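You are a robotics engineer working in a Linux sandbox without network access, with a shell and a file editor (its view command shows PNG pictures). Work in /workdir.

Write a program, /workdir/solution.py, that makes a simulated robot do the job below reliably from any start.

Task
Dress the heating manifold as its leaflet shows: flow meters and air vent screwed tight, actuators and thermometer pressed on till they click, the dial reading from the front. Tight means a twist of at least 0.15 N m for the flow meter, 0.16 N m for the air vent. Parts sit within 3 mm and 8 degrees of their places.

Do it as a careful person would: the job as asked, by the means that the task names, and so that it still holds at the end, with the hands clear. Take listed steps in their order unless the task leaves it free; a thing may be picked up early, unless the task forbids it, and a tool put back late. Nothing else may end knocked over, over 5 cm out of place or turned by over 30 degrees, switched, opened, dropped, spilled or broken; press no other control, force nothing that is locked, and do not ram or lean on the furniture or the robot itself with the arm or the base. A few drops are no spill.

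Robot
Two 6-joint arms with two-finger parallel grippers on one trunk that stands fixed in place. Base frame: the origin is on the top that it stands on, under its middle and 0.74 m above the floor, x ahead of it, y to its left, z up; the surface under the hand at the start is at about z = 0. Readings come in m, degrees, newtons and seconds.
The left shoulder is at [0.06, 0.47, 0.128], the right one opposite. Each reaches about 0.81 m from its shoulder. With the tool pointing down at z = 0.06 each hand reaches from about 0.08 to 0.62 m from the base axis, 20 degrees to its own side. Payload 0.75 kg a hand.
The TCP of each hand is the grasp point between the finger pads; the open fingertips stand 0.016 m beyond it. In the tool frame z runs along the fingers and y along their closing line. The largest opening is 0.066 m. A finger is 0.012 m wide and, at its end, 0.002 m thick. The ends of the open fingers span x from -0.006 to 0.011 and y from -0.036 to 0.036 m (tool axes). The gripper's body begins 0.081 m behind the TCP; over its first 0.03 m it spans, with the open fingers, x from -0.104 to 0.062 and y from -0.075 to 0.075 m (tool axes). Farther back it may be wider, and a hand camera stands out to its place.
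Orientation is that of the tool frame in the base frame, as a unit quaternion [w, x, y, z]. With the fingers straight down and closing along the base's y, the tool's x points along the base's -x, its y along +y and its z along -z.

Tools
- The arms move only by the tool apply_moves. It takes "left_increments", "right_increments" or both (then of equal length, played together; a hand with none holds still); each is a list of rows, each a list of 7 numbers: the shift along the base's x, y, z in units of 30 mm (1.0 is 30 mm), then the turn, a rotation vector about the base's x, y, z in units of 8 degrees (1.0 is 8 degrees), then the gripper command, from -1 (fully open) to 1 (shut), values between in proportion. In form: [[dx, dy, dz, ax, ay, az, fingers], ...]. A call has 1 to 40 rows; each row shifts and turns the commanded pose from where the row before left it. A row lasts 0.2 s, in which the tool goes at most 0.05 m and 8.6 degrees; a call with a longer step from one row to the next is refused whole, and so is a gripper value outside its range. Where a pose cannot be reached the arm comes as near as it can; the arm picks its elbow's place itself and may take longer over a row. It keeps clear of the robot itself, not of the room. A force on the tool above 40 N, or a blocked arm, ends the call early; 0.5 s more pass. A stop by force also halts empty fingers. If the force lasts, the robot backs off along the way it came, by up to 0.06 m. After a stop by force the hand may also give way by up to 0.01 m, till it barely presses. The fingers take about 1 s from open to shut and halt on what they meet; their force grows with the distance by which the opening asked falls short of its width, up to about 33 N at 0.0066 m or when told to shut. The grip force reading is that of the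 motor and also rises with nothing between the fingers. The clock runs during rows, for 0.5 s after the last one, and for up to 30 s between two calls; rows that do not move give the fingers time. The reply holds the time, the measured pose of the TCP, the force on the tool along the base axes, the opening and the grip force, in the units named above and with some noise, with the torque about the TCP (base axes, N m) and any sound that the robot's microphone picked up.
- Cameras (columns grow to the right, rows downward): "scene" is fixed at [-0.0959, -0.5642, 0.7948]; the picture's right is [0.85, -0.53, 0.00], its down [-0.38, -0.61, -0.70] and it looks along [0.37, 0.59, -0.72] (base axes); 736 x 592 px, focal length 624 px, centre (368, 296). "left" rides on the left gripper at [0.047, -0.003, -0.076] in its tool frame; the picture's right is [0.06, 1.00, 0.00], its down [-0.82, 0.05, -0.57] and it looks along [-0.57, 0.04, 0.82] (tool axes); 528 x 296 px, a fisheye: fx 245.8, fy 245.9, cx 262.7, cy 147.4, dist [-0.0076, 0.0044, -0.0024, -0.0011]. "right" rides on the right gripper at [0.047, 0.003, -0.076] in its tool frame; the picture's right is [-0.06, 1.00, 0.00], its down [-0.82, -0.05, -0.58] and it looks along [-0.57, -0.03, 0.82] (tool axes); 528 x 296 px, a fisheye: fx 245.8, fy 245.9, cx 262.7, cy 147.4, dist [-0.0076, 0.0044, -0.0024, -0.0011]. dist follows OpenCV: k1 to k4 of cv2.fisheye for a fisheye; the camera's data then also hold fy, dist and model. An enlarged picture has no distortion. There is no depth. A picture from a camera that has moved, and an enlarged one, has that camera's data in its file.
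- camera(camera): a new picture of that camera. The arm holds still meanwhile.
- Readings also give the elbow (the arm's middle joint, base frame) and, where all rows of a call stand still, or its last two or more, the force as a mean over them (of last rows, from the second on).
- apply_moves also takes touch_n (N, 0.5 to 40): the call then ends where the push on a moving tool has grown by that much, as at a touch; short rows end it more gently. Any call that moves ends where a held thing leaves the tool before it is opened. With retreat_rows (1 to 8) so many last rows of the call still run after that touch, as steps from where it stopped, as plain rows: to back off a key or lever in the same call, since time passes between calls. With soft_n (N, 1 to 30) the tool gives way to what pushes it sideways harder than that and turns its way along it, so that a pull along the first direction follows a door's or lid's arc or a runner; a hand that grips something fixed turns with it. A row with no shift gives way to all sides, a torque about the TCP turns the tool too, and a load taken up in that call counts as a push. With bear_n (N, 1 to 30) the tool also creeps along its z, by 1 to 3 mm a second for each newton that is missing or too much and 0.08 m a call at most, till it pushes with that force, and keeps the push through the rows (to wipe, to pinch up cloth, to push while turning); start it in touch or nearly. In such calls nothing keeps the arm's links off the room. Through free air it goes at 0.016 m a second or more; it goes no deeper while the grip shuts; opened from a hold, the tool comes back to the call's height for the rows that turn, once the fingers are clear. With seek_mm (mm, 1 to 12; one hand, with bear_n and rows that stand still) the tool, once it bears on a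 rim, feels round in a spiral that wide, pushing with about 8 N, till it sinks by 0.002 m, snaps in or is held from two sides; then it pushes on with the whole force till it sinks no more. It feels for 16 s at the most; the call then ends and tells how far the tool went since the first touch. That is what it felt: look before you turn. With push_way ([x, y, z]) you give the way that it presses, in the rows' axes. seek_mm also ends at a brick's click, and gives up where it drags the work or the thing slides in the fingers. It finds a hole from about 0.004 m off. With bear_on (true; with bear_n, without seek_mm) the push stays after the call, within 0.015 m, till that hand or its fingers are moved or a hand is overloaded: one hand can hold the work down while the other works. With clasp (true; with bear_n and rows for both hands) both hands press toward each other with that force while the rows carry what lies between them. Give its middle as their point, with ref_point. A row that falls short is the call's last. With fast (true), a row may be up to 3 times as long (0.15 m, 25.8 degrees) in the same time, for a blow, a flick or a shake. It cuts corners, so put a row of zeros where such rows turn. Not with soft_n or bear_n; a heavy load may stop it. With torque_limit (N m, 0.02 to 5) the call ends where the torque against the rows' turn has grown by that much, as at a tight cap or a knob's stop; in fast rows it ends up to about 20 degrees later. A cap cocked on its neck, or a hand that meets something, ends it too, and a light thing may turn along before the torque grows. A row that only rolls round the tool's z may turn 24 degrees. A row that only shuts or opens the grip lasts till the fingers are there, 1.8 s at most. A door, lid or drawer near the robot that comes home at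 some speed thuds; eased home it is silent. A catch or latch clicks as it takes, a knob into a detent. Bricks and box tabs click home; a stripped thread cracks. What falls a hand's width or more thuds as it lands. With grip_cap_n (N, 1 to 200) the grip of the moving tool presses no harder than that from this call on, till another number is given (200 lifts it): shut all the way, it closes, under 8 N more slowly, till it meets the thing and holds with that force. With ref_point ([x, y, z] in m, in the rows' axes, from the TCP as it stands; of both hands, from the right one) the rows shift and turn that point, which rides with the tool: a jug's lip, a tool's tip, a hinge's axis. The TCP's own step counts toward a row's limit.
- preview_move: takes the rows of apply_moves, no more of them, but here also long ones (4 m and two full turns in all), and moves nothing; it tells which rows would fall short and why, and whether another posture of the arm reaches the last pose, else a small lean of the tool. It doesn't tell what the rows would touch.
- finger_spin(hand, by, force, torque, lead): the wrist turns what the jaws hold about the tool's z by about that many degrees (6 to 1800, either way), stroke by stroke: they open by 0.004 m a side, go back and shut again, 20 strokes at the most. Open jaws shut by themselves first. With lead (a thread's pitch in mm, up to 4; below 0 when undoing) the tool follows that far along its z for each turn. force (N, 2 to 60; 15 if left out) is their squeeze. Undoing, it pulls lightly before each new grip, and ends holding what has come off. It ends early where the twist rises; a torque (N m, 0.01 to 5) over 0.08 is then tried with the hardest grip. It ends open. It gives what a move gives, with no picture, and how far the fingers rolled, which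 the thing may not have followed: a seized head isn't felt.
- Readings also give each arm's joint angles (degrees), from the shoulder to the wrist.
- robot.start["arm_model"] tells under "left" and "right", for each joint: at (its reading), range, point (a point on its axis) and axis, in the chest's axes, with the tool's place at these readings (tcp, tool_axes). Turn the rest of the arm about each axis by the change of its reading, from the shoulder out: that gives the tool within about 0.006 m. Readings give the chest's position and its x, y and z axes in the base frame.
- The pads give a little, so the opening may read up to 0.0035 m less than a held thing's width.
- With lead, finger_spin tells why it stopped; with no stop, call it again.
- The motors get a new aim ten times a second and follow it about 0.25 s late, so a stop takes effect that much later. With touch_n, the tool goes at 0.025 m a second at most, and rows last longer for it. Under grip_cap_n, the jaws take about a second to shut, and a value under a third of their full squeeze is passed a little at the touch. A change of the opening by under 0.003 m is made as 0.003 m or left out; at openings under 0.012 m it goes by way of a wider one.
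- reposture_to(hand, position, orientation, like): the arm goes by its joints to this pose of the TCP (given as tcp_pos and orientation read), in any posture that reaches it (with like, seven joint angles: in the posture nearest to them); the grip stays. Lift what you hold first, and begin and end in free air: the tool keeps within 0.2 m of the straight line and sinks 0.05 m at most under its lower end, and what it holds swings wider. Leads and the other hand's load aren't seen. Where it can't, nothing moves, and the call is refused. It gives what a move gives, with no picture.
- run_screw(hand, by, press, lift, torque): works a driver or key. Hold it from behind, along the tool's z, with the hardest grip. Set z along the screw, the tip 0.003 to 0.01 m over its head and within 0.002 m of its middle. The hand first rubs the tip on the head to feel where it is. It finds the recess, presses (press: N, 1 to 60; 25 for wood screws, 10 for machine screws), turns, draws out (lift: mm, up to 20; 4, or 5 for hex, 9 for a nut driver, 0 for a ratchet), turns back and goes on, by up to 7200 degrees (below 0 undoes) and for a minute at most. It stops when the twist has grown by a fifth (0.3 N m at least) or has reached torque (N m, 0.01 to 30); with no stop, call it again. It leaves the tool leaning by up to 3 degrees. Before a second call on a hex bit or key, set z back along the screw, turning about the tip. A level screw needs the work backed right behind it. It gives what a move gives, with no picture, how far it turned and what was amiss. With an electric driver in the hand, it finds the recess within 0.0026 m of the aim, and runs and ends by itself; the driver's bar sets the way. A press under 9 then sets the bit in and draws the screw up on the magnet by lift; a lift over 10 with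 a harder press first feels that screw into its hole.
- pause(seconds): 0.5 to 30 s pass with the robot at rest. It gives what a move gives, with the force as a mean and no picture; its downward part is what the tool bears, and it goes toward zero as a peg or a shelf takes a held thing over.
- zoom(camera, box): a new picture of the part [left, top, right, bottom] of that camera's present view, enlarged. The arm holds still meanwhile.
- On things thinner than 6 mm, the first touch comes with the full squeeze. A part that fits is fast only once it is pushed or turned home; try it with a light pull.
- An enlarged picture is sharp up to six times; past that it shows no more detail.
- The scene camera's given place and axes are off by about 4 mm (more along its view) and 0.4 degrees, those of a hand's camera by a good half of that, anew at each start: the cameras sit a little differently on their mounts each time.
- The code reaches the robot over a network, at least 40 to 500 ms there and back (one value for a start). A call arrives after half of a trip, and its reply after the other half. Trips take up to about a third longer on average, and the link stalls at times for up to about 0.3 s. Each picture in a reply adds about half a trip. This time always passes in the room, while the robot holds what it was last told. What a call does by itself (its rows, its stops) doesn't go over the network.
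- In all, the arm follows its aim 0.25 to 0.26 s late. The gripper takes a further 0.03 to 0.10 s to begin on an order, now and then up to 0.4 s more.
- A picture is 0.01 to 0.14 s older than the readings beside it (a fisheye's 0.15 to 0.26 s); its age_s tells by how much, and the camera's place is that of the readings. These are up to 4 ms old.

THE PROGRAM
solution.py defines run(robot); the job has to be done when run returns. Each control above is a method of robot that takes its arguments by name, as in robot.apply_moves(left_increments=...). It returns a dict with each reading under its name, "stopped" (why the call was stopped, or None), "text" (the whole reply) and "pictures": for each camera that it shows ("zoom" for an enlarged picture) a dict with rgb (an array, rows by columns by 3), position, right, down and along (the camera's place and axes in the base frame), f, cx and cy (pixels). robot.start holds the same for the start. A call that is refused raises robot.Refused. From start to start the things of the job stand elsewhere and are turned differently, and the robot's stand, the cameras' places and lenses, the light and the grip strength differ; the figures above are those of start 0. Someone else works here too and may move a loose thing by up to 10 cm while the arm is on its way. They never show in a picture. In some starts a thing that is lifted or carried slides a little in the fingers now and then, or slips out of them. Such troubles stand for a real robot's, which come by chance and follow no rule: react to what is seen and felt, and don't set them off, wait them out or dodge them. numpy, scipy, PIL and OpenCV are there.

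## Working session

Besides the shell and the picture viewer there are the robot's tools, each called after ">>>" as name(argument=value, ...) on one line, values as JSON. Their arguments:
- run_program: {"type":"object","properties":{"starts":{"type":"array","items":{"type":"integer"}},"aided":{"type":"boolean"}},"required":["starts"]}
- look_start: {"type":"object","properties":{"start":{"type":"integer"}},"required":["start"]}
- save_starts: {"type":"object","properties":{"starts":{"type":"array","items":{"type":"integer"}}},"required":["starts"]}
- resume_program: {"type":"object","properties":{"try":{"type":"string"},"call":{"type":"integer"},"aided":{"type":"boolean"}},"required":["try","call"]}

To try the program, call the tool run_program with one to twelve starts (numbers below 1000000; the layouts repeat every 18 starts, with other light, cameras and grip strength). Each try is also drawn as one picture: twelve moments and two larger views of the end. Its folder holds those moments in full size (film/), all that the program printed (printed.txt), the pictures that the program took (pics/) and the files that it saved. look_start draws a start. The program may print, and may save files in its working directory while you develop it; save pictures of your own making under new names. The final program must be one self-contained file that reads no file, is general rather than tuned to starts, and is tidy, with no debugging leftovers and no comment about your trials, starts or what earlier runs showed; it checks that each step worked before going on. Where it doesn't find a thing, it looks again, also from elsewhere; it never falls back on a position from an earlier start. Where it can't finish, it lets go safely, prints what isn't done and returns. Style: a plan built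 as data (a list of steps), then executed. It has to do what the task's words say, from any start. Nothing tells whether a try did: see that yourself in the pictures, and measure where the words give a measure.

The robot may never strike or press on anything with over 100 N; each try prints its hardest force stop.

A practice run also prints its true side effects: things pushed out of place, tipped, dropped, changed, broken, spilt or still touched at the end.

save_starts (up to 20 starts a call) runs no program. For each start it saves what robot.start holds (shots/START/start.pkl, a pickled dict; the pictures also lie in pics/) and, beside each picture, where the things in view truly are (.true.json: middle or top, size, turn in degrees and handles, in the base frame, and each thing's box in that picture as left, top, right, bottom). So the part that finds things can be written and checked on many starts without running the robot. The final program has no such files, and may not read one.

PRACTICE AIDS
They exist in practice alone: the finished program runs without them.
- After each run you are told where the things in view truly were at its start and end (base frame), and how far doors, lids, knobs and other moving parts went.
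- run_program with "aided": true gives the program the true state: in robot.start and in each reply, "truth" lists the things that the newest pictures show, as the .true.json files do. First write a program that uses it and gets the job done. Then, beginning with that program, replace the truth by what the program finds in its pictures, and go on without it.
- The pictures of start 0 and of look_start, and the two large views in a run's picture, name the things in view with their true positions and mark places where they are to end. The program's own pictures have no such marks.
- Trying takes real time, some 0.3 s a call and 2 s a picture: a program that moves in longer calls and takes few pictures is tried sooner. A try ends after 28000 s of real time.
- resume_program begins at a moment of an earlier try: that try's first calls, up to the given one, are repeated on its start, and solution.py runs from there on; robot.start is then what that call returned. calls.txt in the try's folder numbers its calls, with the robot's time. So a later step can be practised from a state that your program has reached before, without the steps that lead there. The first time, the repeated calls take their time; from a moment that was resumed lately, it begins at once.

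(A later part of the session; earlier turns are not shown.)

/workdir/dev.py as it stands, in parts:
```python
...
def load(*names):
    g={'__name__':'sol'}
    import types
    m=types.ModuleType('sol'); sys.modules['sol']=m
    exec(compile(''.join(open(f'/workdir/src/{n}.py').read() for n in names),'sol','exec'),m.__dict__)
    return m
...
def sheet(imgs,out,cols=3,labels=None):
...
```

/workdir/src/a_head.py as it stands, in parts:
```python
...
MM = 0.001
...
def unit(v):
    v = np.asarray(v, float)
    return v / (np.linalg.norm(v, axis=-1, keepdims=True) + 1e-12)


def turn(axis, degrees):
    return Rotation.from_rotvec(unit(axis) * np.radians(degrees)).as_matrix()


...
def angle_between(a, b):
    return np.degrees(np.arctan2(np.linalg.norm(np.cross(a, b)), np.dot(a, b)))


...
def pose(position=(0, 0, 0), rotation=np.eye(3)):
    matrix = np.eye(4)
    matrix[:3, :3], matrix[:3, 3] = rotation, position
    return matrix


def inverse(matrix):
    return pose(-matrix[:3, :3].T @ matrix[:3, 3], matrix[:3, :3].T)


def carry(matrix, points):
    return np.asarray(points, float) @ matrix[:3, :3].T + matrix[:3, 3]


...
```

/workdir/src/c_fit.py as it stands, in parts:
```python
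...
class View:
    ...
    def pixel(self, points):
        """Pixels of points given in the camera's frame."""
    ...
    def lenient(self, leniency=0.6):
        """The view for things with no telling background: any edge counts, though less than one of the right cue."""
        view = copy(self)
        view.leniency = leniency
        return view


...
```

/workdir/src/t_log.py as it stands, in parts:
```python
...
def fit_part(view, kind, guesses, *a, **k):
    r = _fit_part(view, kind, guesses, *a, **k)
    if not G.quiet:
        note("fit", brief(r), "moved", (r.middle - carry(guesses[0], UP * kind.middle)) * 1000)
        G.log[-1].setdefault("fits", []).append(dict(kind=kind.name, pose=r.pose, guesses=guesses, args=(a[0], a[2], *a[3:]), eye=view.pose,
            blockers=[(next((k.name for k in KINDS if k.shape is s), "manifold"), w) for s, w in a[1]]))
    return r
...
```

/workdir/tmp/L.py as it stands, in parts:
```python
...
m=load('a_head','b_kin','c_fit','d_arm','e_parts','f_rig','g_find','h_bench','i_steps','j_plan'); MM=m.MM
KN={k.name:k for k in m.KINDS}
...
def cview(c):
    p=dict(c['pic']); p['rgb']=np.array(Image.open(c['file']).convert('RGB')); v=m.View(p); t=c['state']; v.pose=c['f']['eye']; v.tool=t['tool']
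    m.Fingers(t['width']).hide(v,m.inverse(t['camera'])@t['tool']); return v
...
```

```bash
cd /workdir; cat src/d_arm.py src/t_log.py
```

```text
# ---------------------------------------------------------------- the arms

STIFFNESS = np.array([3.3, 3.3, 3.4, 0.88, 1.9, 0.4])          # N m for each degree
SAG = np.array([0, 0.155, 0.125, 0, 0.3, 0])                   # degrees for each N m of the arm's weight
DRAG = np.array([0.13, 0.235, 0.13, 0.15, 0.17, 0.17])         # degrees that friction takes without a load
OPENING = 66 * MM
# How far off an arm may be: joint zeros (degrees), its foot (m), its camera's place (m) and axes (rad).
ARM_DOUBT = np.array([1.5, 1.0, 1.0, 3.0, 2.0, 2.0, *[2.5 * MM] * 6, *[0.005] * 3])


class Setback(Exception):
    """A step did not go as it should."""


def friction_band(joints):
    """How far each joint's command leads it when it stands freely, and how much more it takes to move it."""
    elbow = UPPER_ARM * np.sin(np.radians(joints[1] + UPPER_BEND))
    wrist = elbow + FOREARM * np.sin(np.radians(joints[1] + joints[2]))
    hand = wrist + 0.09 * np.sin(np.radians(joints[1] + joints[2] + joints[4]))
    weight = np.array([0, 8.3 * (elbow + hand) + 3.9 * wrist, 3.9 * (wrist - elbow) + 8.3 * (hand - elbow),
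                       0, 8.3 * (hand - wrist), 0])
    return -SAG * weight, DRAG + 0.075 * np.abs(weight)


class Arm:
    """One arm: its readings, where its tool truly is, and moves that make up for sag and friction."""

    def __init__(self, rig, name, start):
        self.rig, self.name = rig, name
        self.signs = np.array([-1, 1, 1, -1, 1, -1]) if name == "left" else np.ones(6)
        self.side = 1 if name == "left" else -1
        self.errors = np.zeros(len(ARM_DOUBT))
        self.fingers = -1.0
        self.shoulder = np.array(start["arm_model"][name]["point"][1]) + start["chest position"]
        self.read(start)
        self.command = self.reading
        self.mount = inverse(self.reading) @ View(start["pictures"][name]).pose

    def read(self, reply):
        w, x, y, z = reply[self.name + "_orientation"]
        self.reading = pose(reply[self.name + "_tcp_pos"], Rotation.from_quat([x, y, z, w]).as_matrix())
        self.posture = [float(angle) for angle in reply[self.name + "_joint angles"]]
        self.joints = backward(self.shoulder, self.reading, np.delete(self.posture, 2) * self.signs)
        self.width = reply[self.name + "_width"]
        self.twist = -np.dot(reply[self.name + "_moment"], self.reading[:3, 2])

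    @property
    def tool(self):
        return self.true_tool(self.errors)

    @property
    def camera(self):
        return self.tool @ self.true_mount(self.errors)

    def true_tool(self, errors):
        return forward(self.shoulder + errors[6:9], self.joints + errors[:6])

    def true_mount(self, errors):
        return nudge(self.mount, errors[9:])

    def joints_for(self, tool, margin=0.0):
        """The joint readings at which the tool truly has this pose; None if it can't with so much of SPARE left."""
        joints = backward(self.shoulder + self.errors[6:9], tool) - self.errors[:6]
        mirrored = joints * self.signs
        within = (JOINT_LOW + margin * SPARE < mirrored) & (mirrored < JOINT_HIGH - margin * SPARE)
        return joints if within.all() else None

    def strain(self, tool):
        """How awkward a pose is for the arm; infinite where it has no room to correct it."""
        joints = self.joints_for(tool, 1.0)
        if joints is None:
            return np.inf
        return (max(0, 45 - joints[2]) / 15) ** 2 + (joints[3] / 60) ** 2 + (joints[5] / 200) ** 2

    def within_reach(self, tool):
        """The pose, moved toward the middle of the arm's range or set more upright, as little as needed."""
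        way, tilt = unit((self.hub[:3, 3] - tool[:3, 3]) * [1, 1, 0]), angle_between(tool[:3, 2], -UP)
        for step in range(20):
            righting = turn(np.cross(tool[:3, 2], -UP), min(2 * step, tilt))
            for option in (shifted(tool, 0.01 * step * way), turned(tool, righting, tool[:3, 3])):
                if self.joints_for(option, 0.6) is not None:
                    return option
        return tool

    def over(self, inward, radius, z, tilt=0.0, roll=0.0):
        """A tool pose at a heading toward the robot's middle and a distance from the shoulder, tilted outward."""
        around = turn(UP, -self.side * inward)
        position = self.shoulder * [1, 1, 0] + around @ [radius, 0, z]
        return pose(position, around @ turn(AXIS_Y, -tilt) @ turn(UP, roll) @ DOWN)

    @property
    def rest(self):
        return self.over(0, 0.26, 0.25)

    @property
    def hub(self):
        return self.over(40, 0.34, 0.26)

    def restate(self):
        """Name the command outright, so that it is known exactly."""
        self.command = forward(self.shoulder, self.joints + friction_band(self.joints)[0])
        x, y, z, w = Rotation.from_matrix(self.command[:3, :3]).as_quat()
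        self.rig.call("reposture_to", hand=self.name, position=self.command[:3, 3].tolist(), orientation=[w, x, y, z],
                      like=self.posture)

    def path(self, waypoints, step, ease=True):
        """Joint readings along straight lines of the wrist through the waypoints, slowing down at the end."""
        path = [self.joints]
        for number, tool in enumerate(waypoints, 1):
            start, end = path[-1], self.joints_for(tool)
            if end is None:
                raise Setback(f"the {self.name} arm can't reach {tool[:3, 3].round(3)}")
            a, b = (forward(self.shoulder, joints) @ pose((0, 0, -HAND)) for joints in (start, end))
            length = np.linalg.norm(b[:3, 3] - a[:3, 3])
            swing = np.abs(end - start)[3:].max() / 7 + abs(end[0] - start[0]) / 12
            count = int(np.ceil(max(length / step, swing, 1)))
            shares = list(np.arange(1, count + 1) / count)
            while ease and number == len(waypoints) and length * (1 - ([0] + shares)[-2]) > 4 * MM:
                shares.insert(-1, 0.4 * ([0] + shares)[-2] + 0.6)
            for share in shares:
                joints = start + share * (end - start)
                wrist = pose(a[:3, 3] + share * (b[:3, 3] - a[:3, 3]), forward(self.shoulder, joints)[:3, :3])
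                path.append(backward(self.shoulder, wrist @ pose((0, 0, HAND)), joints))
        return path

    def rows_to(self, commands):
        """Rows that take the command through these poses."""
        rows = []
        for a, b in zip([self.command, *commands], commands):
            shift, swing = b[:3, 3] - a[:3, 3], turn_vector(b[:3, :3] @ a[:3, :3].T)
            count = int(np.ceil(max(np.linalg.norm(shift) / 0.048, np.linalg.norm(swing) / 8.4, 1)))
            rows += [[*shift / count / 0.03, *swing / count / 8, self.fingers]] * count
        return rows

    def still(self, count=2):
        return [[0, 0, 0, 0, 0, 0, self.fingers]] * count

    def play(self, rows, **options):
        """Run rows, in as many calls as they need, and keep track of the command; gives the last reply."""
        for first in range(0, len(rows), 40):
            some = np.array(rows[first:first + 40], float)
            reply = self.rig.call("apply_moves", **{self.name + "_increments": some.tolist()}, **options)
            for row in some:
                swing = Rotation.from_rotvec(8 * row[3:6], degrees=True).as_matrix()
                self.command = pose(self.command[:3, 3] + 0.03 * row[:3], swing @ self.command[:3, :3])
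            if reply["stopped"] or "out of reach" in reply["text"]:
                self.restate()
                if not (reply["stopped"] and options):
                    raise Setback(f"the {self.name} arm was stopped: {reply['stopped'] or 'out of reach'}")
                break
        return reply

    def flex(self, joints, force):
        """How far each joint's command has to lead it for the tool to exert a force."""
        here = forward(self.shoulder, joints)[:3, 3]
        levers = [np.degrees(forward(self.shoulder, joints + step)[:3, 3] - here) / 0.01 for step in np.eye(6) * 0.01]
        return np.array(levers) @ force / STIFFNESS

    def move(self, *waypoints, step=0.04, push=0.0, **options):
        """Go through the waypoints, each joint's command leading it by what sag and friction take; then push down."""
        path = self.path(waypoints, step)
        ways, commands = np.zeros(6), []
        for before, after in zip(path, path[1:]):
            ways = np.where(np.abs(after - before) > 0.02, np.sign(after - before), ways)
            rest, drag = friction_band(after)
            commands.append(forward(self.shoulder, after + rest + ways * drag))
        if push:
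            flex = self.flex(after, -push * UP)
            ways = np.clip(flex / drag, -1, 1)
            commands = commands[:-1] + [forward(self.shoulder, after + rest + ways * drag + flex)] * 2
        return self.play(self.rows_to(commands) + self.still(), **options)

    def sweep(self, tools, pace, **options):
        """Turn through poses round a part; where the tool stands upright it just rolls, by pace degrees a row."""
        if angle_between(tools[-1][:3, 2], -UP) > 4:
            return self.move(*tools, **options)
        degrees = self.joints_for(tools[-1])[5] - self.joints[5]
        count = 1 + int(abs(degrees) / pace)
        row = [0, 0, 0, *self.command[:3, 2] * degrees / count / 8, self.fingers]
        return self.play([row] * count + self.still(), **options)

    def feel_in(self):
        """Bear down and feel round till the held part sinks into its hole."""
        self.play(self.still(4), bear_n=5, seek_mm=4, push_way=[0, 0, -1])
        self.restate()

    def miss(self, tool):
        """How far the tool is from a pose, with a degree counted as a millimetre."""
        here = self.tool
        return max(np.linalg.norm(tool[:3, 3] - here[:3, 3]),
                   np.linalg.norm(turn_vector(tool[:3, :3] @ here[:3, :3].T)) * MM)

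    def settle(self, tool, within=0.8 * MM, tries=4):
        for _ in range(tries):
            if self.miss(tool) < within:
                break
            self.move(tool, step=0.01)

    def open_to(self, width):
        self.fingers = float(np.clip(1 - 2 * width / OPENING, -1, 1))
        self.play(self.still(2))




# ================================================================ debugging harness (not part of the final file)
import pickle, io, traceback, time, functools, os
np.set_printoptions(suppress=True, precision=1, linewidth=200)
RESUME = None        # (run folder, call number)
STOP_AFTER = None    # name of the last step to run
CAP, TRIES = 3300, 6
GO_ON = True         # go on after a failed step
DROP = {'flow meter': 1, 'air vent': 2, 'dial thermometer': 1, 'adapter ring': 1}            # practice drops: {kind name: how many}
SKIP = ('screw', 'actuator', 'flow meter 2', 'ring 2', 'ring 1')            # words in the names of steps to leave out
class G: log = []; snaps = {}; depth = 0; n = 0; out = None; truth = []; rig = None; t = 0; pic = None; lastpic = 0
def note(*a):
    print(f"{G.n:4d} {G.t:6.0f} " + "  " * G.depth + " ".join(str(x) for x in a), file=G.out, flush=True)
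def extra(r):
    return " | ".join(l for l in r["text"].split("\n") if l and not l.startswith(("left_", "right_", "time_s", "chest", "left joints", "right joints", "truth")) and "cx and cy" not in l)[:300]
_call = Rig.call
def call(self, control, **kw):
    try:
        r = _call(self, control, **kw)
    except Setback as e:
        note("REFUSED", e); raise
    G.n += 1; G.t = r.get("time_s", G.t); G.rig = self
    keep = {k: v for k, v in r.items() if k != "pictures"}
    keep["pictures"] = {k: {a: b for a, b in p.items() if a != "rgb"} for k, p in (r.get("pictures") or {}).items()}
    if keep["pictures"]: G.truth = r.get("truth", []); G.lastpic = G.n
    G.log.append(dict(n=G.n, call=control, kw=kw, r=keep, manifold=self.manifold(), state={
        a.name: dict(joints=a.joints, tool=a.tool, camera=a.camera, width=a.width, twist=a.twist, command=a.command) for a in self.arms}))
    if r.get("stopped") or "heard" in r["text"] or "out of reach" in r["text"] or "seek_mm" in kw: note("!!", extra(r).replace("; the commanded pose is now the measured one", ""))
    if time.time() - G.t0 > CAP: note("CAP"); raise Enough
    return r
Rig.call = call
def tru(kind, P):
    c = carry(P, UP * kind.height / 2); ts = [t for t in G.truth if t["name"] == kind.name]
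    if not ts: return ""
    t = min(ts, key=lambda t: np.linalg.norm(np.array(t["centre"]) - c))
    return f"err {(c - t['centre']) * 1000} truetilt {t['tilt']:.0f}" + (f" dyaw {wrap(heading(P[:3, 0]) - t['yaw']):.1f}" if kind is THERMOMETER else "")
def brief(x):
    if isinstance(x, Part): return f"<{x.kind.name} {x.middle * 1000} tilt {x.tilt:.0f} sup {x.support:.2f} ev {x.evidence:.0f} {tru(x.kind, x.pose)}>"
    if isinstance(x, (Port, Kind, Arm)): return x.name
    if isinstance(x, Station): return brief(x.foot) + (" port" if x.port else f" depth {x.depth}")
    if isinstance(x, np.ndarray) and x.shape == (4, 4): return f"{x[:3, 3] * 1000}/{angle_between(x[:3, 2], UP):.0f}"
    if isinstance(x, (list, tuple)): return "(" + ", ".join(brief(y) for y in x[:6]) + ")"
    if isinstance(x, float): return f"{x:.3f}"
    if isinstance(x, (View, dict)): return "-"
    return str(x)[:40]
def traced(cls, name, args=True, after=None, entry=True):
    f = getattr(cls, name)
    @functools.wraps(f)
    def g(self, *a, **k):
        if entry: note(name, brief(a) if args else "")
        G.depth += entry
        try: r = f(self, *a, **k)
        except Setback as e:
            if not getattr(e, "told", 0): note("SETBACK in", name, e); e.told = 1
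            raise
        finally: G.depth -= entry
        if after: note(" " * entry + name + " ->", after(self, a, r))
        return r
    setattr(cls, name, g)
def man_err(M):
    ts = [t for t in G.truth if t["name"] == "heating manifold"]
    return "" if not ts or M is None else f"err {(M[:3, 3] - [*ts[0]['centre'][:2], BOARD_TOP]) * 1000} {wrap(heading(M[:3, 0]) - ts[0]['yaw']):.1f}"
def force(a): return np.array([e for e in G.log if "left_tcp_pos" in e["r"]][-1]["r"][a.name + "_wrist_force"])
for name in ("find_manifold", "calibrate", "survey", "inspect", "take", "put", "aim", "recover", "put_back", "adjust", "park"): traced(Fitter, name, args=name in ("calibrate", "take", "inspect"))
traced(Fitter, "push_home", entry=False, after=lambda s, a, r: f"{r} off {(s.arm.tool[:3, 3] - a[1][:3, 3]) * 1000} F {force(s.arm)}")
traced(Fitter, "entered", entry=False, after=lambda s, a, r: f"{r} foot {(inverse(s.rig.manifold()) @ s.arm.tool @ s.load.held)[:3, 3] * 1000 - [*a[0].xy, a[0].rest]}")
traced(Fitter, "sink", entry=False, after=lambda s, a, r: f"{r} off {(s.arm.tool[:3, 3] - a[0][:3, 3]) * 1000} F {force(s.arm)}")
traced(Fitter, "observe", entry=False, after=lambda s, a, r: "\n" .join([""] + [" " * 22 + brief(p) for p in r]))
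traced(Fitter, "plan_move", entry=False, after=lambda s, a, r: r and f"{r[0].name} lean {angle_between(r[1][:3, 2], -UP):.0f} to {brief(r[3])}")
traced(Fitter, "shut_on", entry=False, after=lambda s, a, r: f"{s.arm.width * 1000:.1f} {brief(s.arm.tool)}")
traced(Fitter, "see_load", entry=False, after=lambda s, a, r: f"held {s.load.held[:3, 3] * 1000} axis {s.load.held[:3, 2] * 57.3}")
traced(Fitter, "see_mounted", entry=False, after=lambda s, a, r: f"{a[0].name} {brief(r)} above seat, spin {heading(s.bench.mounted[a[0]][:3, 0]):.1f}")
traced(Fitter, "lower", entry=False, after=lambda s, a, r: f"{r}")
traced(Fitter, "stroke", entry=False, after=lambda s, a, r: f"{r} twist {s.arm.twist:.2f} off {(s.arm.tool[:3, 3] - min(a[0], key=s.arm.miss)[:3, 3]) * 1000} F {force(s.arm)}")
traced(Fitter, "go", entry=False)
traced(Arm, "sweep", entry=False, after=lambda s, a, r: f"n {len(a[0])} roll {s.joints[5]:.0f} twist {s.twist:.2f} miss {s.miss(a[0][-1]) * 1000:.1f}")
traced(Bench, "longest_stroke", entry=False, after=lambda s, a, r: f"{r[0].name} lean {r[1]} {r[2][0] - r[2][-1]}")
traced(Rig, "learn", entry=False, after=lambda s, a, r: f"sup {r.support:.2f} n {r.count} " + (man_err(s.manifold()) if a[1] is MANIFOLD else ""))
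_fit_part = fit_part
G.quiet = False
def fit_part(view, kind, guesses, *a, **k):
    r = _fit_part(view, kind, guesses, *a, **k)
    if not G.quiet:
        note("fit", brief(r), "moved", (r.middle - carry(guesses[0], UP * kind.middle)) * 1000)
        G.log[-1].setdefault("fits", []).append(dict(kind=kind.name, pose=r.pose, guesses=guesses, args=(a[0], a[2], *a[3:]), eye=view.pose,
            blockers=[(next((k.name for k in KINDS if k.shape is s), "manifold"), w) for s, w in a[1]]))
    return r
_detect = detect
def detect(view, blockers, expected=()):
    G.quiet = True
    try: r = _detect(view, blockers, expected)
    finally: G.quiet = False
    G.log[-1].setdefault("fits", []).extend(dict(kind=p.kind.name, pose=p.pose, eye=view.pose, blockers=[]) for p in r)
    return r
def named():
    d = {k.name + "#k": k for k in KINDS}; d.update({p.name + "#p": p for p in (*BOSSES, END_BOSS, *VALVES, *COLLARS, POCKET)})
    d.update({k: v for k, v in globals().items() if isinstance(v, type) and v.__module__ == __name__}); return d
def freeze(x, robot):
    ids = {id(v): k for k, v in named().items()}; ids[id(robot)] = "robot"
    class P(pickle.Pickler):
        def persistent_id(self, o): return ids.get(id(o))
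    b = io.BytesIO(); P(b).dump(x); return b.getvalue()
def thaw(data, robot):
    d = named(); d["robot"] = robot
    class U(pickle.Unpickler):
        def persistent_load(self, k): return d[k]
    f = U(io.BytesIO(data)).load()
    for a in f.rig.arms: a.errors = f.rig.state[f.rig.slots[a]]
    return f
class Enough(Exception): pass
_attempt = attempt
def attempt(fitter, step):
    if any(w in step.name for w in SKIP) or step.name in G.done: return True
    G.snaps[G.n] = (list(G.done), freeze(fitter, fitter.rig.robot))
    note("=====", step.name); G.depth = 1; t, c = time.time(), time.process_time()
    r = _attempt(fitter, step); G.depth = 0; G.done.append(step.name)
    note(f"===== {'done' if r else 'FAILED'} real {time.time() - t:.0f} s cpu {time.process_time() - c:.0f} s")
    pickle.dump(dict(log=G.log, snaps=G.snaps), open("log.pkl", "wb"))
    if step.name == STOP_AFTER: raise Enough
    if not r and step.name.startswith("set in"): G.done += [v + step.name[6:] for v in ("screw tight", "press home")]
    if not r and step.arguments and isinstance(step.arguments[0], Port) and GO_ON:
        print("FAILED", step.name); fitter.pressed = set(range(fitter.rig.clicks))
        return _attempt(fitter, Step("let go", fitter.recover))
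    return r
_put = Fitter.put
def put(self, hold, station):
    if G.drop.get(self.load.kind.name) and station.port:
        G.drop[self.load.kind.name] -= 1; arm = self.arm; rng = np.random.default_rng(G.n)
        way = self.bench.route(arm, shifted(station.foot @ hold, (station.depth + HOVER) * UP), carry(self.load.held, part_points(self.load.kind)))
        arm.move(arm.within_reach(shifted(arm.tool, [*rng.uniform(-0.008, 0.008, 2), rng.uniform(0.01, 0.1)])))
        arm.open_to(arm.width + 8 * MM); arm.open_to(0); note("PRACTICE DROP"); raise Setback("practice drop")
    return _put(self, hold, station)
Fitter.put = put
_run = run
def run(robot):
    global Fitter
    G.out = open("trace.txt", "w"); G.log = []; G.snaps = {}; G.done = []; G.drop = dict(DROP); G.n = 0; t0 = G.t0 = time.time(); keep = Fitter
    if RESUME:
        G.n = RESUME[1]; G.done, data = pickle.load(open(f"/workdir/runs/{RESUME[0]}/log.pkl", "rb"))["snaps"][G.n]
        f = thaw(data, robot); Fitter = lambda robot: f
        _a = globals()["attempt"]
        def once(fitter, step): globals()["Fitter"] = keep; return _a(fitter, step)
        globals()["attempt"] = once
    try: _run(robot)
    except Enough: pass
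    except Exception: note(traceback.format_exc()); print(traceback.format_exc()[-600:])
    finally: pickle.dump(dict(log=G.log, snaps=G.snaps), open("log.pkl", "wb"))
    print(f"calls {G.n} sim {G.t:.0f} s real {time.time() - t0:.0f} s")
```

```bash
cd /workdir/tmp; cat L.py d2.py; ls; cat ed.py t.sh st.py
```

```text
import sys; sys.path.insert(0,'/workdir')
from dev import *
np.set_printoptions(suppress=True, precision=1, linewidth=220)
m=load('a_head','b_kin','c_fit','d_arm','e_parts','f_rig','g_find','h_bench','i_steps','j_plan'); MM=m.MM
KN={k.name:k for k in m.KINDS}
class Run:
    def __init__(s,d):
        s.dir=sorted(glob.glob('/workdir/runs/'+d+'*'))[0]; s.L=pickle.load(open(s.dir+'/log.pkl','rb')); s.log={e['n']:e for e in s.L['log']}
        s.files=sorted([f for f in glob.glob(s.dir+'/pics/*.png') if not os.path.basename(f).startswith('000_')],key=lambda f:int(os.path.basename(f).split('_')[0]))
    def file(s,n):
        ns=[k for k,e in s.log.items() if e['r']['pictures']]; p=list(s.log[n]['r']['pictures'].values())[0]
        c=[(abs(i-ns.index(n)),f) for i,f in enumerate(s.files) if abs(i-ns.index(n))<3 or len(s.files)>len(ns)+3]
        for _,f in sorted(c):
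            j=json.load(open(f[:-4]+'.json'))
            if np.allclose(j['position'],p['position'],atol=1e-6) and j['age_s']==p['age_s']: return f
    def view(s,n):
        e=s.log[n]; p=dict(list(e['r']['pictures'].values())[0]); p['rgb']=np.array(Image.open(s.file(n)).convert('RGB')); v=m.View(p); c=e['kw']['camera']
        if c!='scene':
            t=e['state'][c]; v.pose=t['camera']; v.tool=t['tool']; v.arm=c; v.opening=t['width']; m.Fingers(t['width']).hide(v,m.inverse(t['camera'])@t['tool'])
        return v
    def truth(s,n): return s.log[n]['r'].get('truth',[])
    def blockers(s,f): return [(m.MANIFOLD if k=='manifold' else KN[k].shape,w) for k,w in f['blockers']]
    def drawn(s,n,scale=1):
        v=s.view(n); fits=s.log[n].get('fits',[])
        return draw(v,[(KN[f['kind']].shape,m.inverse(f['eye'])@f['pose'],[(a,m.inverse(f['eye'])@w) for a,w in s.blockers(f)]) for f in fits],scale)
    def moves(s,a,b,arm):
        for n in range(a,b+1):
            e=s.log[n]; t=e['state'][arm]; r=e['r']
            if arm+'_tcp_pos' in r: print(n,r['time_s'],e['call'][:5],len(e['kw'].get(arm+'_increments',[])),'read',np.array(r[arm+'_tcp_pos'])*1000,'tool',t['tool'][:3,3]*1000,'roll %.1f'%t['joints'][5],'F',np.array(r[arm+'_wrist_force']),'tw %.2f w %.1f'%(t['twist'],t['width']*1000),'STOP' if r['stopped'] else '')
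if __name__=='__main__':
    R=Run(sys.argv[1]); ns=[int(a) for a in sys.argv[2:]]
    sheet([R.drawn(n) for n in ns],'/workdir/tmp/o.png',min(3,len(ns)),ns)
def crop(v,P,kind,items=(),size=300,mm=45):
    c=m.carry(m.inverse(v.pose),P); p=v.pixel(c); r=mm*MM*v.f/c[2]; im=draw(v,items,3)
    M=np.array([[6*r/size,0,3*(p[0]-r)],[0,6*r/size,3*(p[1]-r)]]); return cv2.warpAffine(im,M,(size,size),flags=cv2.INTER_LINEAR|cv2.WARP_INVERSE_MAP)
def crops(cases,cols=5,size=300,mm=45):
    ims=[];lab=[]
    for d,n,k in cases:
        R=RUNS.setdefault(d,None) or RUNS.__setitem__(d,Run(d)) or RUNS[d]; v=R.view(n); f=[f for f in R.log[n].get('fits',[]) if k in f['kind']]
        if f:
            f=f[-1]; K=KN[f['kind']]; v.pose=f['eye']; ims.append(crop(v,m.carry(f['pose'],m.UP*K.middle),K,[(K.shape,m.inverse(f['eye'])@f['pose'],[(a,m.inverse(f['eye'])@w) for a,w in R.blockers(f)])],size,mm))
        else:
            t=min([t for t in R.truth(n) if k in t['name']],key=lambda t:np.linalg.norm((t['centre']-v.tool[:3,3])[:2])); ims.append(crop(v,t['centre'],None,[],size,mm))
        lab.append(f'{d[-7:]} {n}')
    sheet(ims,'/workdir/tmp/o.png',cols,lab)
RUNS={}
def cview(c):
    p=dict(c['pic']); p['rgb']=np.array(Image.open(c['file']).convert('RGB')); v=m.View(p); t=c['state']; v.pose=c['f']['eye']; v.tool=t['tool']
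    m.Fingers(t['width']).hide(v,m.inverse(t['camera'])@t['tool']); return v
def cblock(c): return [(m.MANIFOLD if k=='manifold' else KN[k].shape,w) for k,w in c['f']['blockers']]
def cases(kind): return [c for c in pickle.load(open('/workdir/tmp/cases.pkl','rb')) if kind in c['kind']]
def thaw(R,n):
    import io
    k=max(x for x in R.L['snaps'] if x<=n); done,data=R.L['snaps'][k]
    d={x.name+"#k":x for x in m.KINDS}; d.update({p.name+"#p":p for p in (*m.BOSSES,m.END_BOSS,*m.VALVES,*m.COLLARS,m.POCKET)})
    d.update({a:v for a,v in vars(m).items() if isinstance(v,type)}); d['robot']=None
    class U(pickle.Unpickler):
        def persistent_load(s,key): return d[key]
    f=U(io.BytesIO(data)).load()
    for a in f.rig.arms: a.errors=f.rig.state[f.rig.slots[a]]
    return f
def topview(f,extra=(),S=500,title=''):
    xs,ys=np.arange(.66,-.05,-1/S),np.arange(.6,-.6,-1/S); im=np.full((len(xs),len(ys),3),235,np.uint8); g=m.level_grid(xs,ys,0).reshape(-1,3)
    def paint(shape,w,z,col): im.reshape(-1,3)[shape.distance(m.carry(m.inverse(w),g+[0,0,z]))<0]=col
    paint(m.BOARD,f.bench.board,.005,(220,190,140))
    for z,col in((.0137,(190,190,190)),(.03,(120,120,200)),(.07,(200,150,0)),(.11,(200,0,0))):
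        for s,w in f.bench.obstacles()+list(extra): paint(s,w,z,col)
    return im
from L import *
C=pickle.load(open('drop.pkl','rb')); seen={}
for c in C:
    v=None; k=(c['run'],c['kind'],tuple(np.round(np.array(c['true']['centre'])*50)))
    if 40<c['u'][0]<490 and 30<c['u'][1]<490 and (k not in seen or c['dist']<seen[k]['dist']): seen[k]=c
S=[c for c in seen.values() if sys.argv[1] in c['kind']]
print(len(C),len(S),cview(S[0]).rgb.shape)
sheet([crop(cview(c),c['true']['centre'],None,[],260,65) for c in S[:20]],'/workdir/tmp/o.png',5,[f"{c['run'][-2:]} {c['n']} t{c['true']['tilt']} d{c['dist']*100:.0f}" for c in S[:20]])
F.pkl
L.py
P.pkl
P3.pkl
a.png
an1.py
an2.py
an3.py
an4.py
an5.py
an6.py
b.png
band.pkl
band.py
band2.py
band3.py
bfind.py
big.py
body.py
body2.py
body3.py
body4.py
bodyD.pkl
cal.py
cal2.pkl
cal2.py
cal3.py
cal4.py
cases.pkl
cases.py
d1.py
d2.py
dbg1.py
dbg2.py
dcases.py
dcases027.pkl
det.pkl
det.py
det2.py
det3.py
dev1.py
dev2.py
dial.py
dres.pkl
drop.pkl
e1.py
e2.py
e3.py
e4.py
ed.py
err.py
fake.py
fing.py
fing2.py
fr.py
gfind.py
gfind2.py
hand.py
ins.py
layouts.png
logs.py
man.py
mv.py
near.py
o.png
p2.py
pfit.py
placed.pkl
placed2.pkl
plot.py
prop.py
prop2.py
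q1.py
q2.py
q3.py
q4.py
q5.py
r2.py
r3.py
refit.pkl
refit.py
refit2.py
rshow.py
ruler.py
scenes0.png
scenes1.png
scenes2.png
show.py
shp.py
slides.py
slip.py
st.py
t.sh
tcases.pkl
th.py
tri.py
trunk.py
v1.py
v2.py
v3.py
def sub(p,old,new):
    p='/workdir/src/'+p+'.py'; s=open(p).read(); assert s.count(old)==1,(p,old,s.count(old)); open(p,'w').write(s.replace(old,new))
def between(p,a,b,new):
    p='/workdir/src/'+p+'.py'; s=open(p).read(); assert s.count(a)==1,(p,a,s.count(a)); i=s.index(a); j=s.index(b,i+1) if b else len(s); open(p,'w').write(s[:i]+new+s[j:])
#!/bin/bash
awk -v a=$2 -v b=$3 '/^ *[0-9]+ +[0-9]+ /{n=$1} n>=a && n<=b' /workdir/runs/$1/trace.txt | grep -vE "^ *[0-9]+ +[0-9]+ +(survey|park|put|aim|recover|sweep ->|see_load ->)" | sed -E 's/^ *([0-9]+) +[0-9]+ +/\1 /; s/ +/ /g; s/\[ /[/g; s/truetilt/tt/; s/adapter |dial //' | cut -c1-${4:-150}
"""per-step summary of a batch: calls, sim seconds, sinks"""
import re,sys,glob,collections
import numpy as np
K=collections.defaultdict(list); T=collections.defaultdict(list)
for f in sorted(glob.glob(f'/workdir/runs/{sys.argv[1]}_start*/trace.txt')):
    s=f.split('start')[1].split('/')[0]; cur=None; seq=''
    for l in open(f):
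        m=re.match(r' *(\d+) +(\d+) +(.*)',l)
        if not m: continue
        n,t,x=int(m[1]),int(m[2]),m[3]
        if x.startswith('=====') and not re.match('===== (done|FAILED)',x): cur=x[6:]; t0=t; seq=''
        elif x.startswith('====='):
            k=re.sub(r' \d$','',cur); T[k].append((t-t0,int(x.split()[3]),int(x.split()[6])))
            if seq: K[k].append(s+':'+seq)
        elif x.startswith('sink'): z=float(x.split('[')[1].split(']')[0].split()[2]); seq+='.' if 'True' in x else f'x{z:.0f}'
        elif x.startswith('entered') and 'False' in x: seq+='E'
        elif 'since the first touch' in x: seq+='S'
        elif x.startswith('push_home'): seq+='P' if 'True' in x else 'p'
        elif x.startswith('lower') and 'False' in x: seq+='|'
        elif x.startswith('SETBACK'): seq+='!'
for k,v in T.items(): v=np.array(v); print(f'{k:32s} n {len(v)} sim med {np.median(v[:,0]):.0f} max {v[:,0].max()} real {np.median(v[:,1]):.0f} cpu {np.median(v[:,2]):.0f}')
for k,v in K.items(): print(k,' '.join(x[:40] for x in v if re.search('[xESp!]',x)), f'(clean {sum(not re.search("[xESp!]",x) for x in v)})')
```

```bash
cd /workdir/tmp; cat d1.py; export OMP_NUM_THREADS=1; python3 d2.py vent
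```

```text
from L import *
C=[]
for d in sorted(glob.glob('/workdir/runs/031_start*')):
    d=os.path.basename(d); R=Run(d)
    for n,e in R.log.items():
        if not e['r']['pictures'] or e['kw'].get('camera')=='scene': continue
        c=e['kw']['camera']; t=e['state'][c]
        if t['width']<0.04 and t['width']>0.02 and False: continue
        for T in R.truth(n):
            if T['name'] in KN and T['name'] not in('actuator','adapter ring') and T['tilt']>12 and -0.01<T['centre'][2]<0.06:
                p=dict(list(e['r']['pictures'].values())[0]); q=m.carry(m.inverse(t['camera']),T['centre']); u=p['f']*q[:2]/q[2]+[p['cx'],p['cy']]; W,H=2*p['cx'],0
                C.append(dict(run=d,n=n,pic=p,state=t,true=T,kind=T['name'],dist=np.linalg.norm(q),u=u,M=e['manifold'],f=dict(eye=t['camera']),fits=e.get('fits',[]),all=R.truth(n)))
    for c in C:
        if c['run']==d: c['file']=R.file(c['n'])
pickle.dump(C,open('drop.pkl','wb'))
seen={}
for c in C:
    k=(c['run'],c['kind'],tuple(np.round(np.array(c['true']['centre'])*50)))
    if k not in seen or (c['dist']<seen[k]['dist'] and not cview(c).hidden[int(np.clip(c['u'][1],0,400)),int(np.clip(c['u'][0],0,600))]): seen[k]=c
S=[c for c in seen.values() if 'vent' in c['kind']]
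print(len(C),len(S),cview(S[0]).rgb.shape)
sheet([crop(cview(c),c['true']['centre'],None,[],260,65) for c in S[:20]],'/workdir/tmp/o.png',5,[f"{c['run'][-2:]} {c['n']} t{c['true']['tilt']} d{c['dist']*100:.0f}" for c in S[:20]])
1099 11 (528, 528, 3)
```

View /workdir/tmp/o.png

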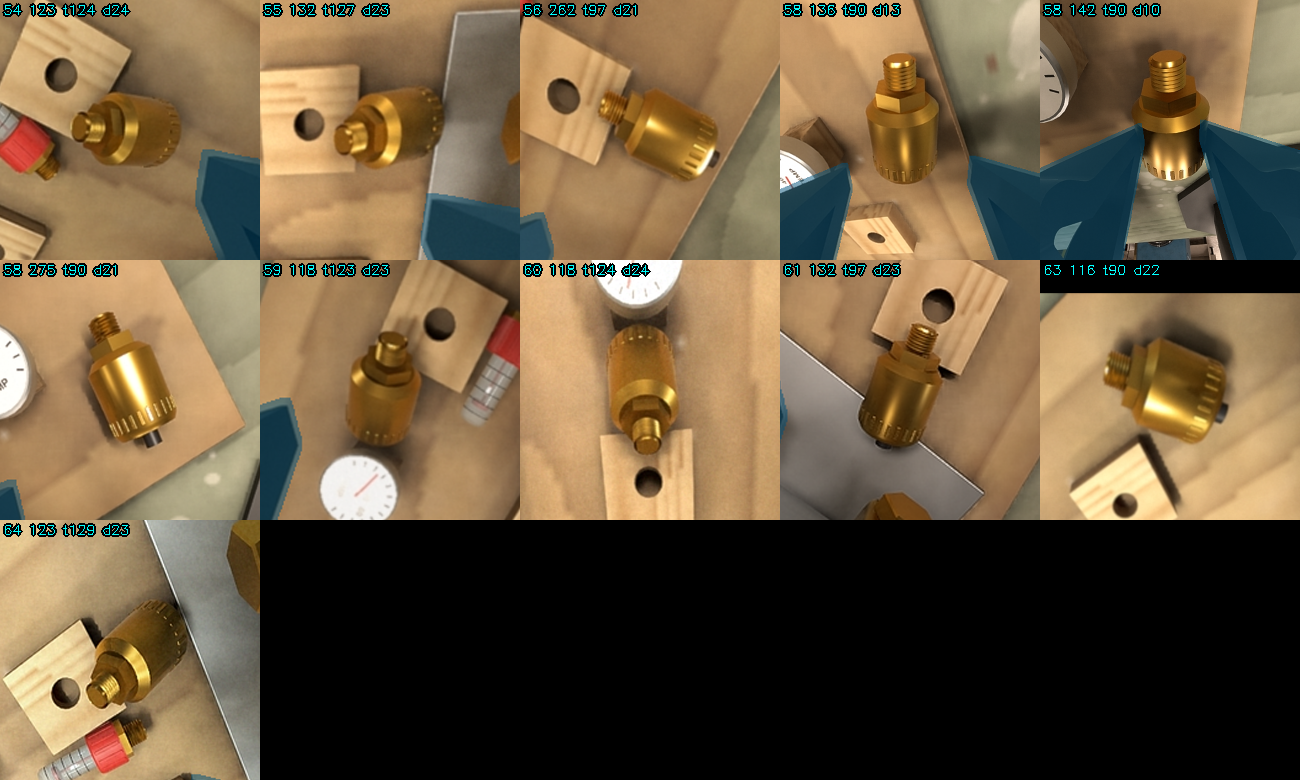

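```bash
cd /workdir/tmp; export OMP_NUM_THREADS=1; cat dev1.py dev2.py dcases.py | head -90; python3 - <<'E'
import pickle
C=pickle.load(open('drop.pkl','rb'))
print(C[0]['true']); print([c['true'] for c in C if 'vent' in c['kind']][5]); print([t for t in C[0]['all'] if t['name'] not in ('flow meter','actuator','adapter ring')])
E
cat ../dev.py
```

```text
from L import *
from multiprocessing import Pool
C=sum((pickle.load(open(f'dcases{r}.pkl','rb')) for r in sys.argv[1].split(',')),[])[::int(sys.argv[2]) if len(sys.argv)>2 else 1]
def one(i):
    c=C[i]; v=cview(c); bl=cblock(c); allp=[]; fr=m.fit_resting
    def spy(*a,**k): p=fr(*a,**k); allp.append(p); return p
    m.fit_resting=spy; t=time.process_time(); found=m.detect(v,bl); t=time.process_time()-t; m.fit_resting=fr
    f=lambda p:(p.kind.name,p.pose,p.support,p.evidence)
    return i,[f(p) for p in found],[f(p) for p in allp],t,[m.in_plain_view(v,np.array(q['centre']),bl) for q in c['truth']]
res=Pool(2).map(one,range(len(C)),4); pickle.dump((C,res),open('dres.pkl','wb'))
from L import *
import collections
C,res=pickle.load(open('dres.pkl','rb')); hit=collections.defaultdict(list); miss=collections.defaultdict(list); fp=collections.defaultdict(list)
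ctr=lambda p:m.carry(p[1],m.UP*KN[p[0]].height/2); tl=lambda p:m.angle_between(p[1][:3,2],m.UP); bad=[]
def same(p,t): return p[0]==t['name'] and np.linalg.norm(ctr(p)-t['centre'])<.02 and abs(tl(p)-t['tilt'])<20
for i,found,allp,t,plain in res:
    c=C[i]; tag=f"{c['d'][9:]}:{c['n']}"
    for q,pl in zip(c['truth'],plain):
        if q['name'] not in KN or not -.01<q['centre'][2]<.095 or not pl: continue
        key=q['name'][-6:]+(' up' if q['tilt']<25 else ' lie'); h=[p for p in found if same(p,q)]
        if h: hit[key].append(h[0][3])
        else:
            h=[p for p in allp if same(p,q)]; near=[p for p in allp if p[0]==q['name'] and np.linalg.norm(ctr(p)-q['centre'])<.035]
            miss[key].append(tag+('=%.0f'%max(p[3] for p in h) if h else '~' if near else '-')); bad.append((i,q['centre'],'miss'))
    for p in found:
        if not any(same(p,q) for q in c['truth']): fp[p[0][-6:]].append(tag+'=%.0f/%.0f'%(p[3],tl(p))); bad.append((i,ctr(p),'fp',p))
for k in sorted({*hit,*miss}): print(k,len(hit[k]),'ev',np.percentile(hit[k] or [0],[0,10,50]).round(),'miss',len(miss[k]),' '.join(miss[k][:14]))
for k in fp: print('FP',k,len(fp[k]),' '.join(fp[k][:16]))
print('time',np.mean([r[3] for r in res]),len(res))
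if len(sys.argv)>1:
    ims=[];lab=[]
    sel=[b for b in bad if b[2]==sys.argv[1]]; sel=sel[::max(1,-(-len(sel)//24))]
    for b in sel:
        v=cview(C[b[0]]); ims.append(crop(v,b[1],None,[(KN[b[3][0]].shape,m.inverse(v.pose)@b[3][1])] if len(b)>3 else [],165,60)); lab.append(f"{C[b[0]]['d'][9:]}:{C[b[0]]['n']}")
    sheet(ims,'o.png',8,lab)
from L import *
out=[]
for d in [os.path.basename(p) for p in sorted(glob.glob('/workdir/runs/'+sys.argv[1]+'_*'))]:
    R=Run(d); obs=[int(l.split()[0]) for l in open(R.dir+'/trace.txt') if 'observe ->' in l]; last=None
    for n in obs:
        e=R.log[n]; t=e['state'][e['kw']['camera']]; M=e['manifold']; T=R.truth(n)
        # mounted parts as blockers, from truth
        bl=[('manifold',M)]+[(q['name'],m.pose([*q['centre'][:2],q['centre'][2]-KN[q['name']].height/2])) for q in T if q['name'] in KN and q['centre'][2]>.095]
        if any(np.linalg.norm(c['state']['camera'][:3,3]-t['camera'][:3,3])<.02 and abs(c['n']-n)<40 for c in out if c['d']==d): continue
        out.append(dict(d=d,n=n,f=dict(eye=t['camera'],blockers=bl),truth=T,file=R.file(n),pic=list(e['r']['pictures'].values())[0],state=t))
pickle.dump(out,open(f'dcases{sys.argv[1]}.pkl','wb')); print(len(out))
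{'name': 'flow meter', 'centre': [0.318, -0.252, 0.022], 'size': [0.026, 0.026, 0.069], 'yaw': -18.0, 'tilt': 90, 'foot_top_z': [0.004, 0.04]}
{'name': 'air vent', 'centre': [0.288, -0.199, 0.035], 'size': [0.034, 0.034, 0.064], 'yaw': 67.0, 'tilt': 124, 'foot_top_z': [-0.001, 0.071]}
[{'name': 'heating manifold', 'centre': [0.313, 0.009, 0.061], 'size': [0.33, 0.17, 0.103], 'yaw': -18.0, 'tilt': 0, 'foot_top_z': [0.009, 0.112]}, {'name': 'air vent', 'centre': [0.281, -0.24, 0.046], 'size': [0.034, 0.034, 0.064], 'yaw': -91.0, 'tilt': 0, 'foot_top_z': [0.014, 0.078]}, {'name': 'dial thermometer', 'centre': [0.28, -0.33, 0.03], 'size': [0.041, 0.041, 0.034], 'yaw': -91.0, 'tilt': 0, 'foot_top_z': [0.013, 0.047]}, {'name': 'wax tin', 'centre': [0.23, 0.635, 0.01], 'size': [0.042, 0.042, 0.019], 'yaw': -90.0, 'tilt': 0, 'foot_top_z': [0.0, 0.019]}, {'name': 'manifold kit board', 'centre': [0.344, -0.005, 0.017], 'size': [0.84, 0.3, 0.033], 'yaw': -91.0, 'tilt': 0, 'foot_top_z': [0.0, 0.033]}, {'name': 'yellow carton', 'centre': [0.265, 0.715, 0.009], 'size': [0.055, 0.035, 0.018], 'yaw': -84.0, 'tilt': 0, 'foot_top_z': [0.0, 0.018]}, {'name': 'brown mailer right inner wall', 'centre': [0.103, 0.709, 0.002], 'handles': [[0.103, 0.687, 0.002]], 'moves': 'turns', 'axis': [-1.0, 0.0, 0.0], 'pivot': [0.103, 0.739, 0.002], 'now': 0.0, 'shut_open': [90.0, 0.0]}]
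import sys, json, pickle, glob, time, os
import numpy as np, cv2
from PIL import Image
np.set_printoptions(suppress=True, precision=2, linewidth=200)
def load(*names):
    g={'__name__':'sol'}
    import types
    m=types.ModuleType('sol'); sys.modules['sol']=m
    exec(compile(''.join(open(f'/workdir/src/{n}.py').read() for n in names),'sol','exec'),m.__dict__)
    return m
def pic(png):
    d=json.load(open(png[:-4]+'.json')); d['rgb']=np.array(Image.open(png).convert('RGB')); return d
COL=[(255,0,255),(0,255,255),(255,255,0),(0,255,0),(255,128,0),(255,160,160),(255,0,0),(0,80,255)]
def draw(view,items,scale=2,img=None):
    if img is None:
        img=view.rgb.copy(); img[view.hidden]=img[view.hidden]//2+np.array([0,40,60],np.uint8)
        img=cv2.resize(img,None,fx=scale,fy=scale,interpolation=cv2.INTER_CUBIC)
    for it in items:
        shape,placed=it[:2]
        o=shape.outline(view,placed,it[2] if len(it)>2 else ())
        if len(o.cues)==0: continue
        s,n=o.in_picture(view,placed)
        for p,c in zip(s,o.cues):
            cv2.circle(img,tuple(int(round(x*16)) for x in (p+0.5)*scale-0.5),16,COL[c%8],-1,cv2.LINE_AA,4)
    return img
def sheet(imgs,out,cols=3,labels=None):
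    h=max(i.shape[0] for i in imgs); w=max(i.shape[1] for i in imgs); rows=(len(imgs)+cols-1)//cols
    W=np.zeros((rows*h,cols*w,3),np.uint8)
    for k,i in enumerate(imgs):
        i=np.ascontiguousarray(i)
        if labels: cv2.putText(i,str(labels[k]),(3,14),0,0.45,(0,0,0),3); cv2.putText(i,str(labels[k]),(3,14),0,0.45,(0,255,255),1)
        W[k//cols*h:k//cols*h+i.shape[0],k%cols*w:k%cols*w+i.shape[1]]=i
    Image.fromarray(W).save(out)
```

```bash
cd /workdir/tmp; export OMP_NUM_THREADS=1; cat > d3.py <<'E'
from L import *
C=pickle.load(open('drop.pkl','rb'))
def side(c,S=7):
    v=cview(c); K=KN[c['kind']]; t=c['true']; g=[m.pose(t['centre'],m.turn(m.UP,h)@m.turn(m.AXIS_Y,t['tilt']))@m.pose(-m.UP*K.height/2) for h in range(0,360,15)]
    p=m.fit_part(v.lenient(),K,g,15*MM,[],(20,20,4,3,3,20)); eye=m.carry(m.inverse(p.pose),v.pose[:3,3]); a=m.unit(np.cross(m.UP,eye))
    zs=np.arange(75,-8,-1/S); rs=np.arange(-24,24,1/S); P=(zs[:,None,None]*m.UP+rs[None,:,None]*a)*MM
    px=v.pixel(m.carry(m.inverse(v.pose)@p.pose,P)).astype(np.float32); im=cv2.remap(v.rgb,px,None,cv2.INTER_CUBIC)
    for z in range(0,75,5):
        y=int((75-z)*S); cv2.line(im,(0,y),(30,y),(0,255,255),1); cv2.putText(im,str(z),(32,y+4),0,.4,(0,0,255),1)
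        for r in range(-20,21,5): cv2.circle(im,(int((r+24)*S),y),1,(0,255,255),-1)
    print(c['run'],c['n'],round(p.support,2),round(p.evidence),round(p.tilt),'sight',round(m.angle_between(eye-m.UP*.015,m.UP)),(m.carry(p.pose,m.UP*K.height/2)-t['centre'])*1000); return im
def pick(run,n,k): return next(c for c in C if c['run'].endswith(run) and c['n']==n and k in c['kind'])
M=sorted([c for c in C if 'meter' in c['kind'] and 'flow' in c['kind'] and c['true']['tilt']==90 and 100<c['u'][0]<430 and 60<c['u'][1]<300],key=lambda c:c['dist'])
print([(c['run'][-2:],c['n'],round(c['dist'],2)) for c in M[:12]])
sheet([side(c) for c in [pick('58',136,'vent'),pick('58',275,'vent'),M[0],M[5]]],'o.png',4)
E
python3 d3.py
```

```text
[('56', 99, np.float64(0.13)), ('65', 118, np.float64(0.17)), ('63', 103, np.float64(0.17)), ('54', 106, np.float64(0.17)), ('65', 136, np.float64(0.17)), ('65', 102, np.float64(0.17)), ('56', 59, np.float64(0.19)), ('56', 239, np.float64(0.2)), ('54', 56, np.float64(0.22)), ('63', 59, np.float64(0.22)), ('56', 262, np.float64(0.23)), ('65', 59, np.float64(0.23))]
031_start58 136 0.83 92 90 sight 115 [ 3.1 -2.3  0. ]
031_start58 275 0.85 127 91 sight 83 [ 3.4 -0.6 -0.7]
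031_start56 99 0.79 94 90 sight 98 [-7.5 -1.5 -0.3]
031_start65 102 0.89 243 88 sight 70 [ 3.3 -1.1  1.1]
```

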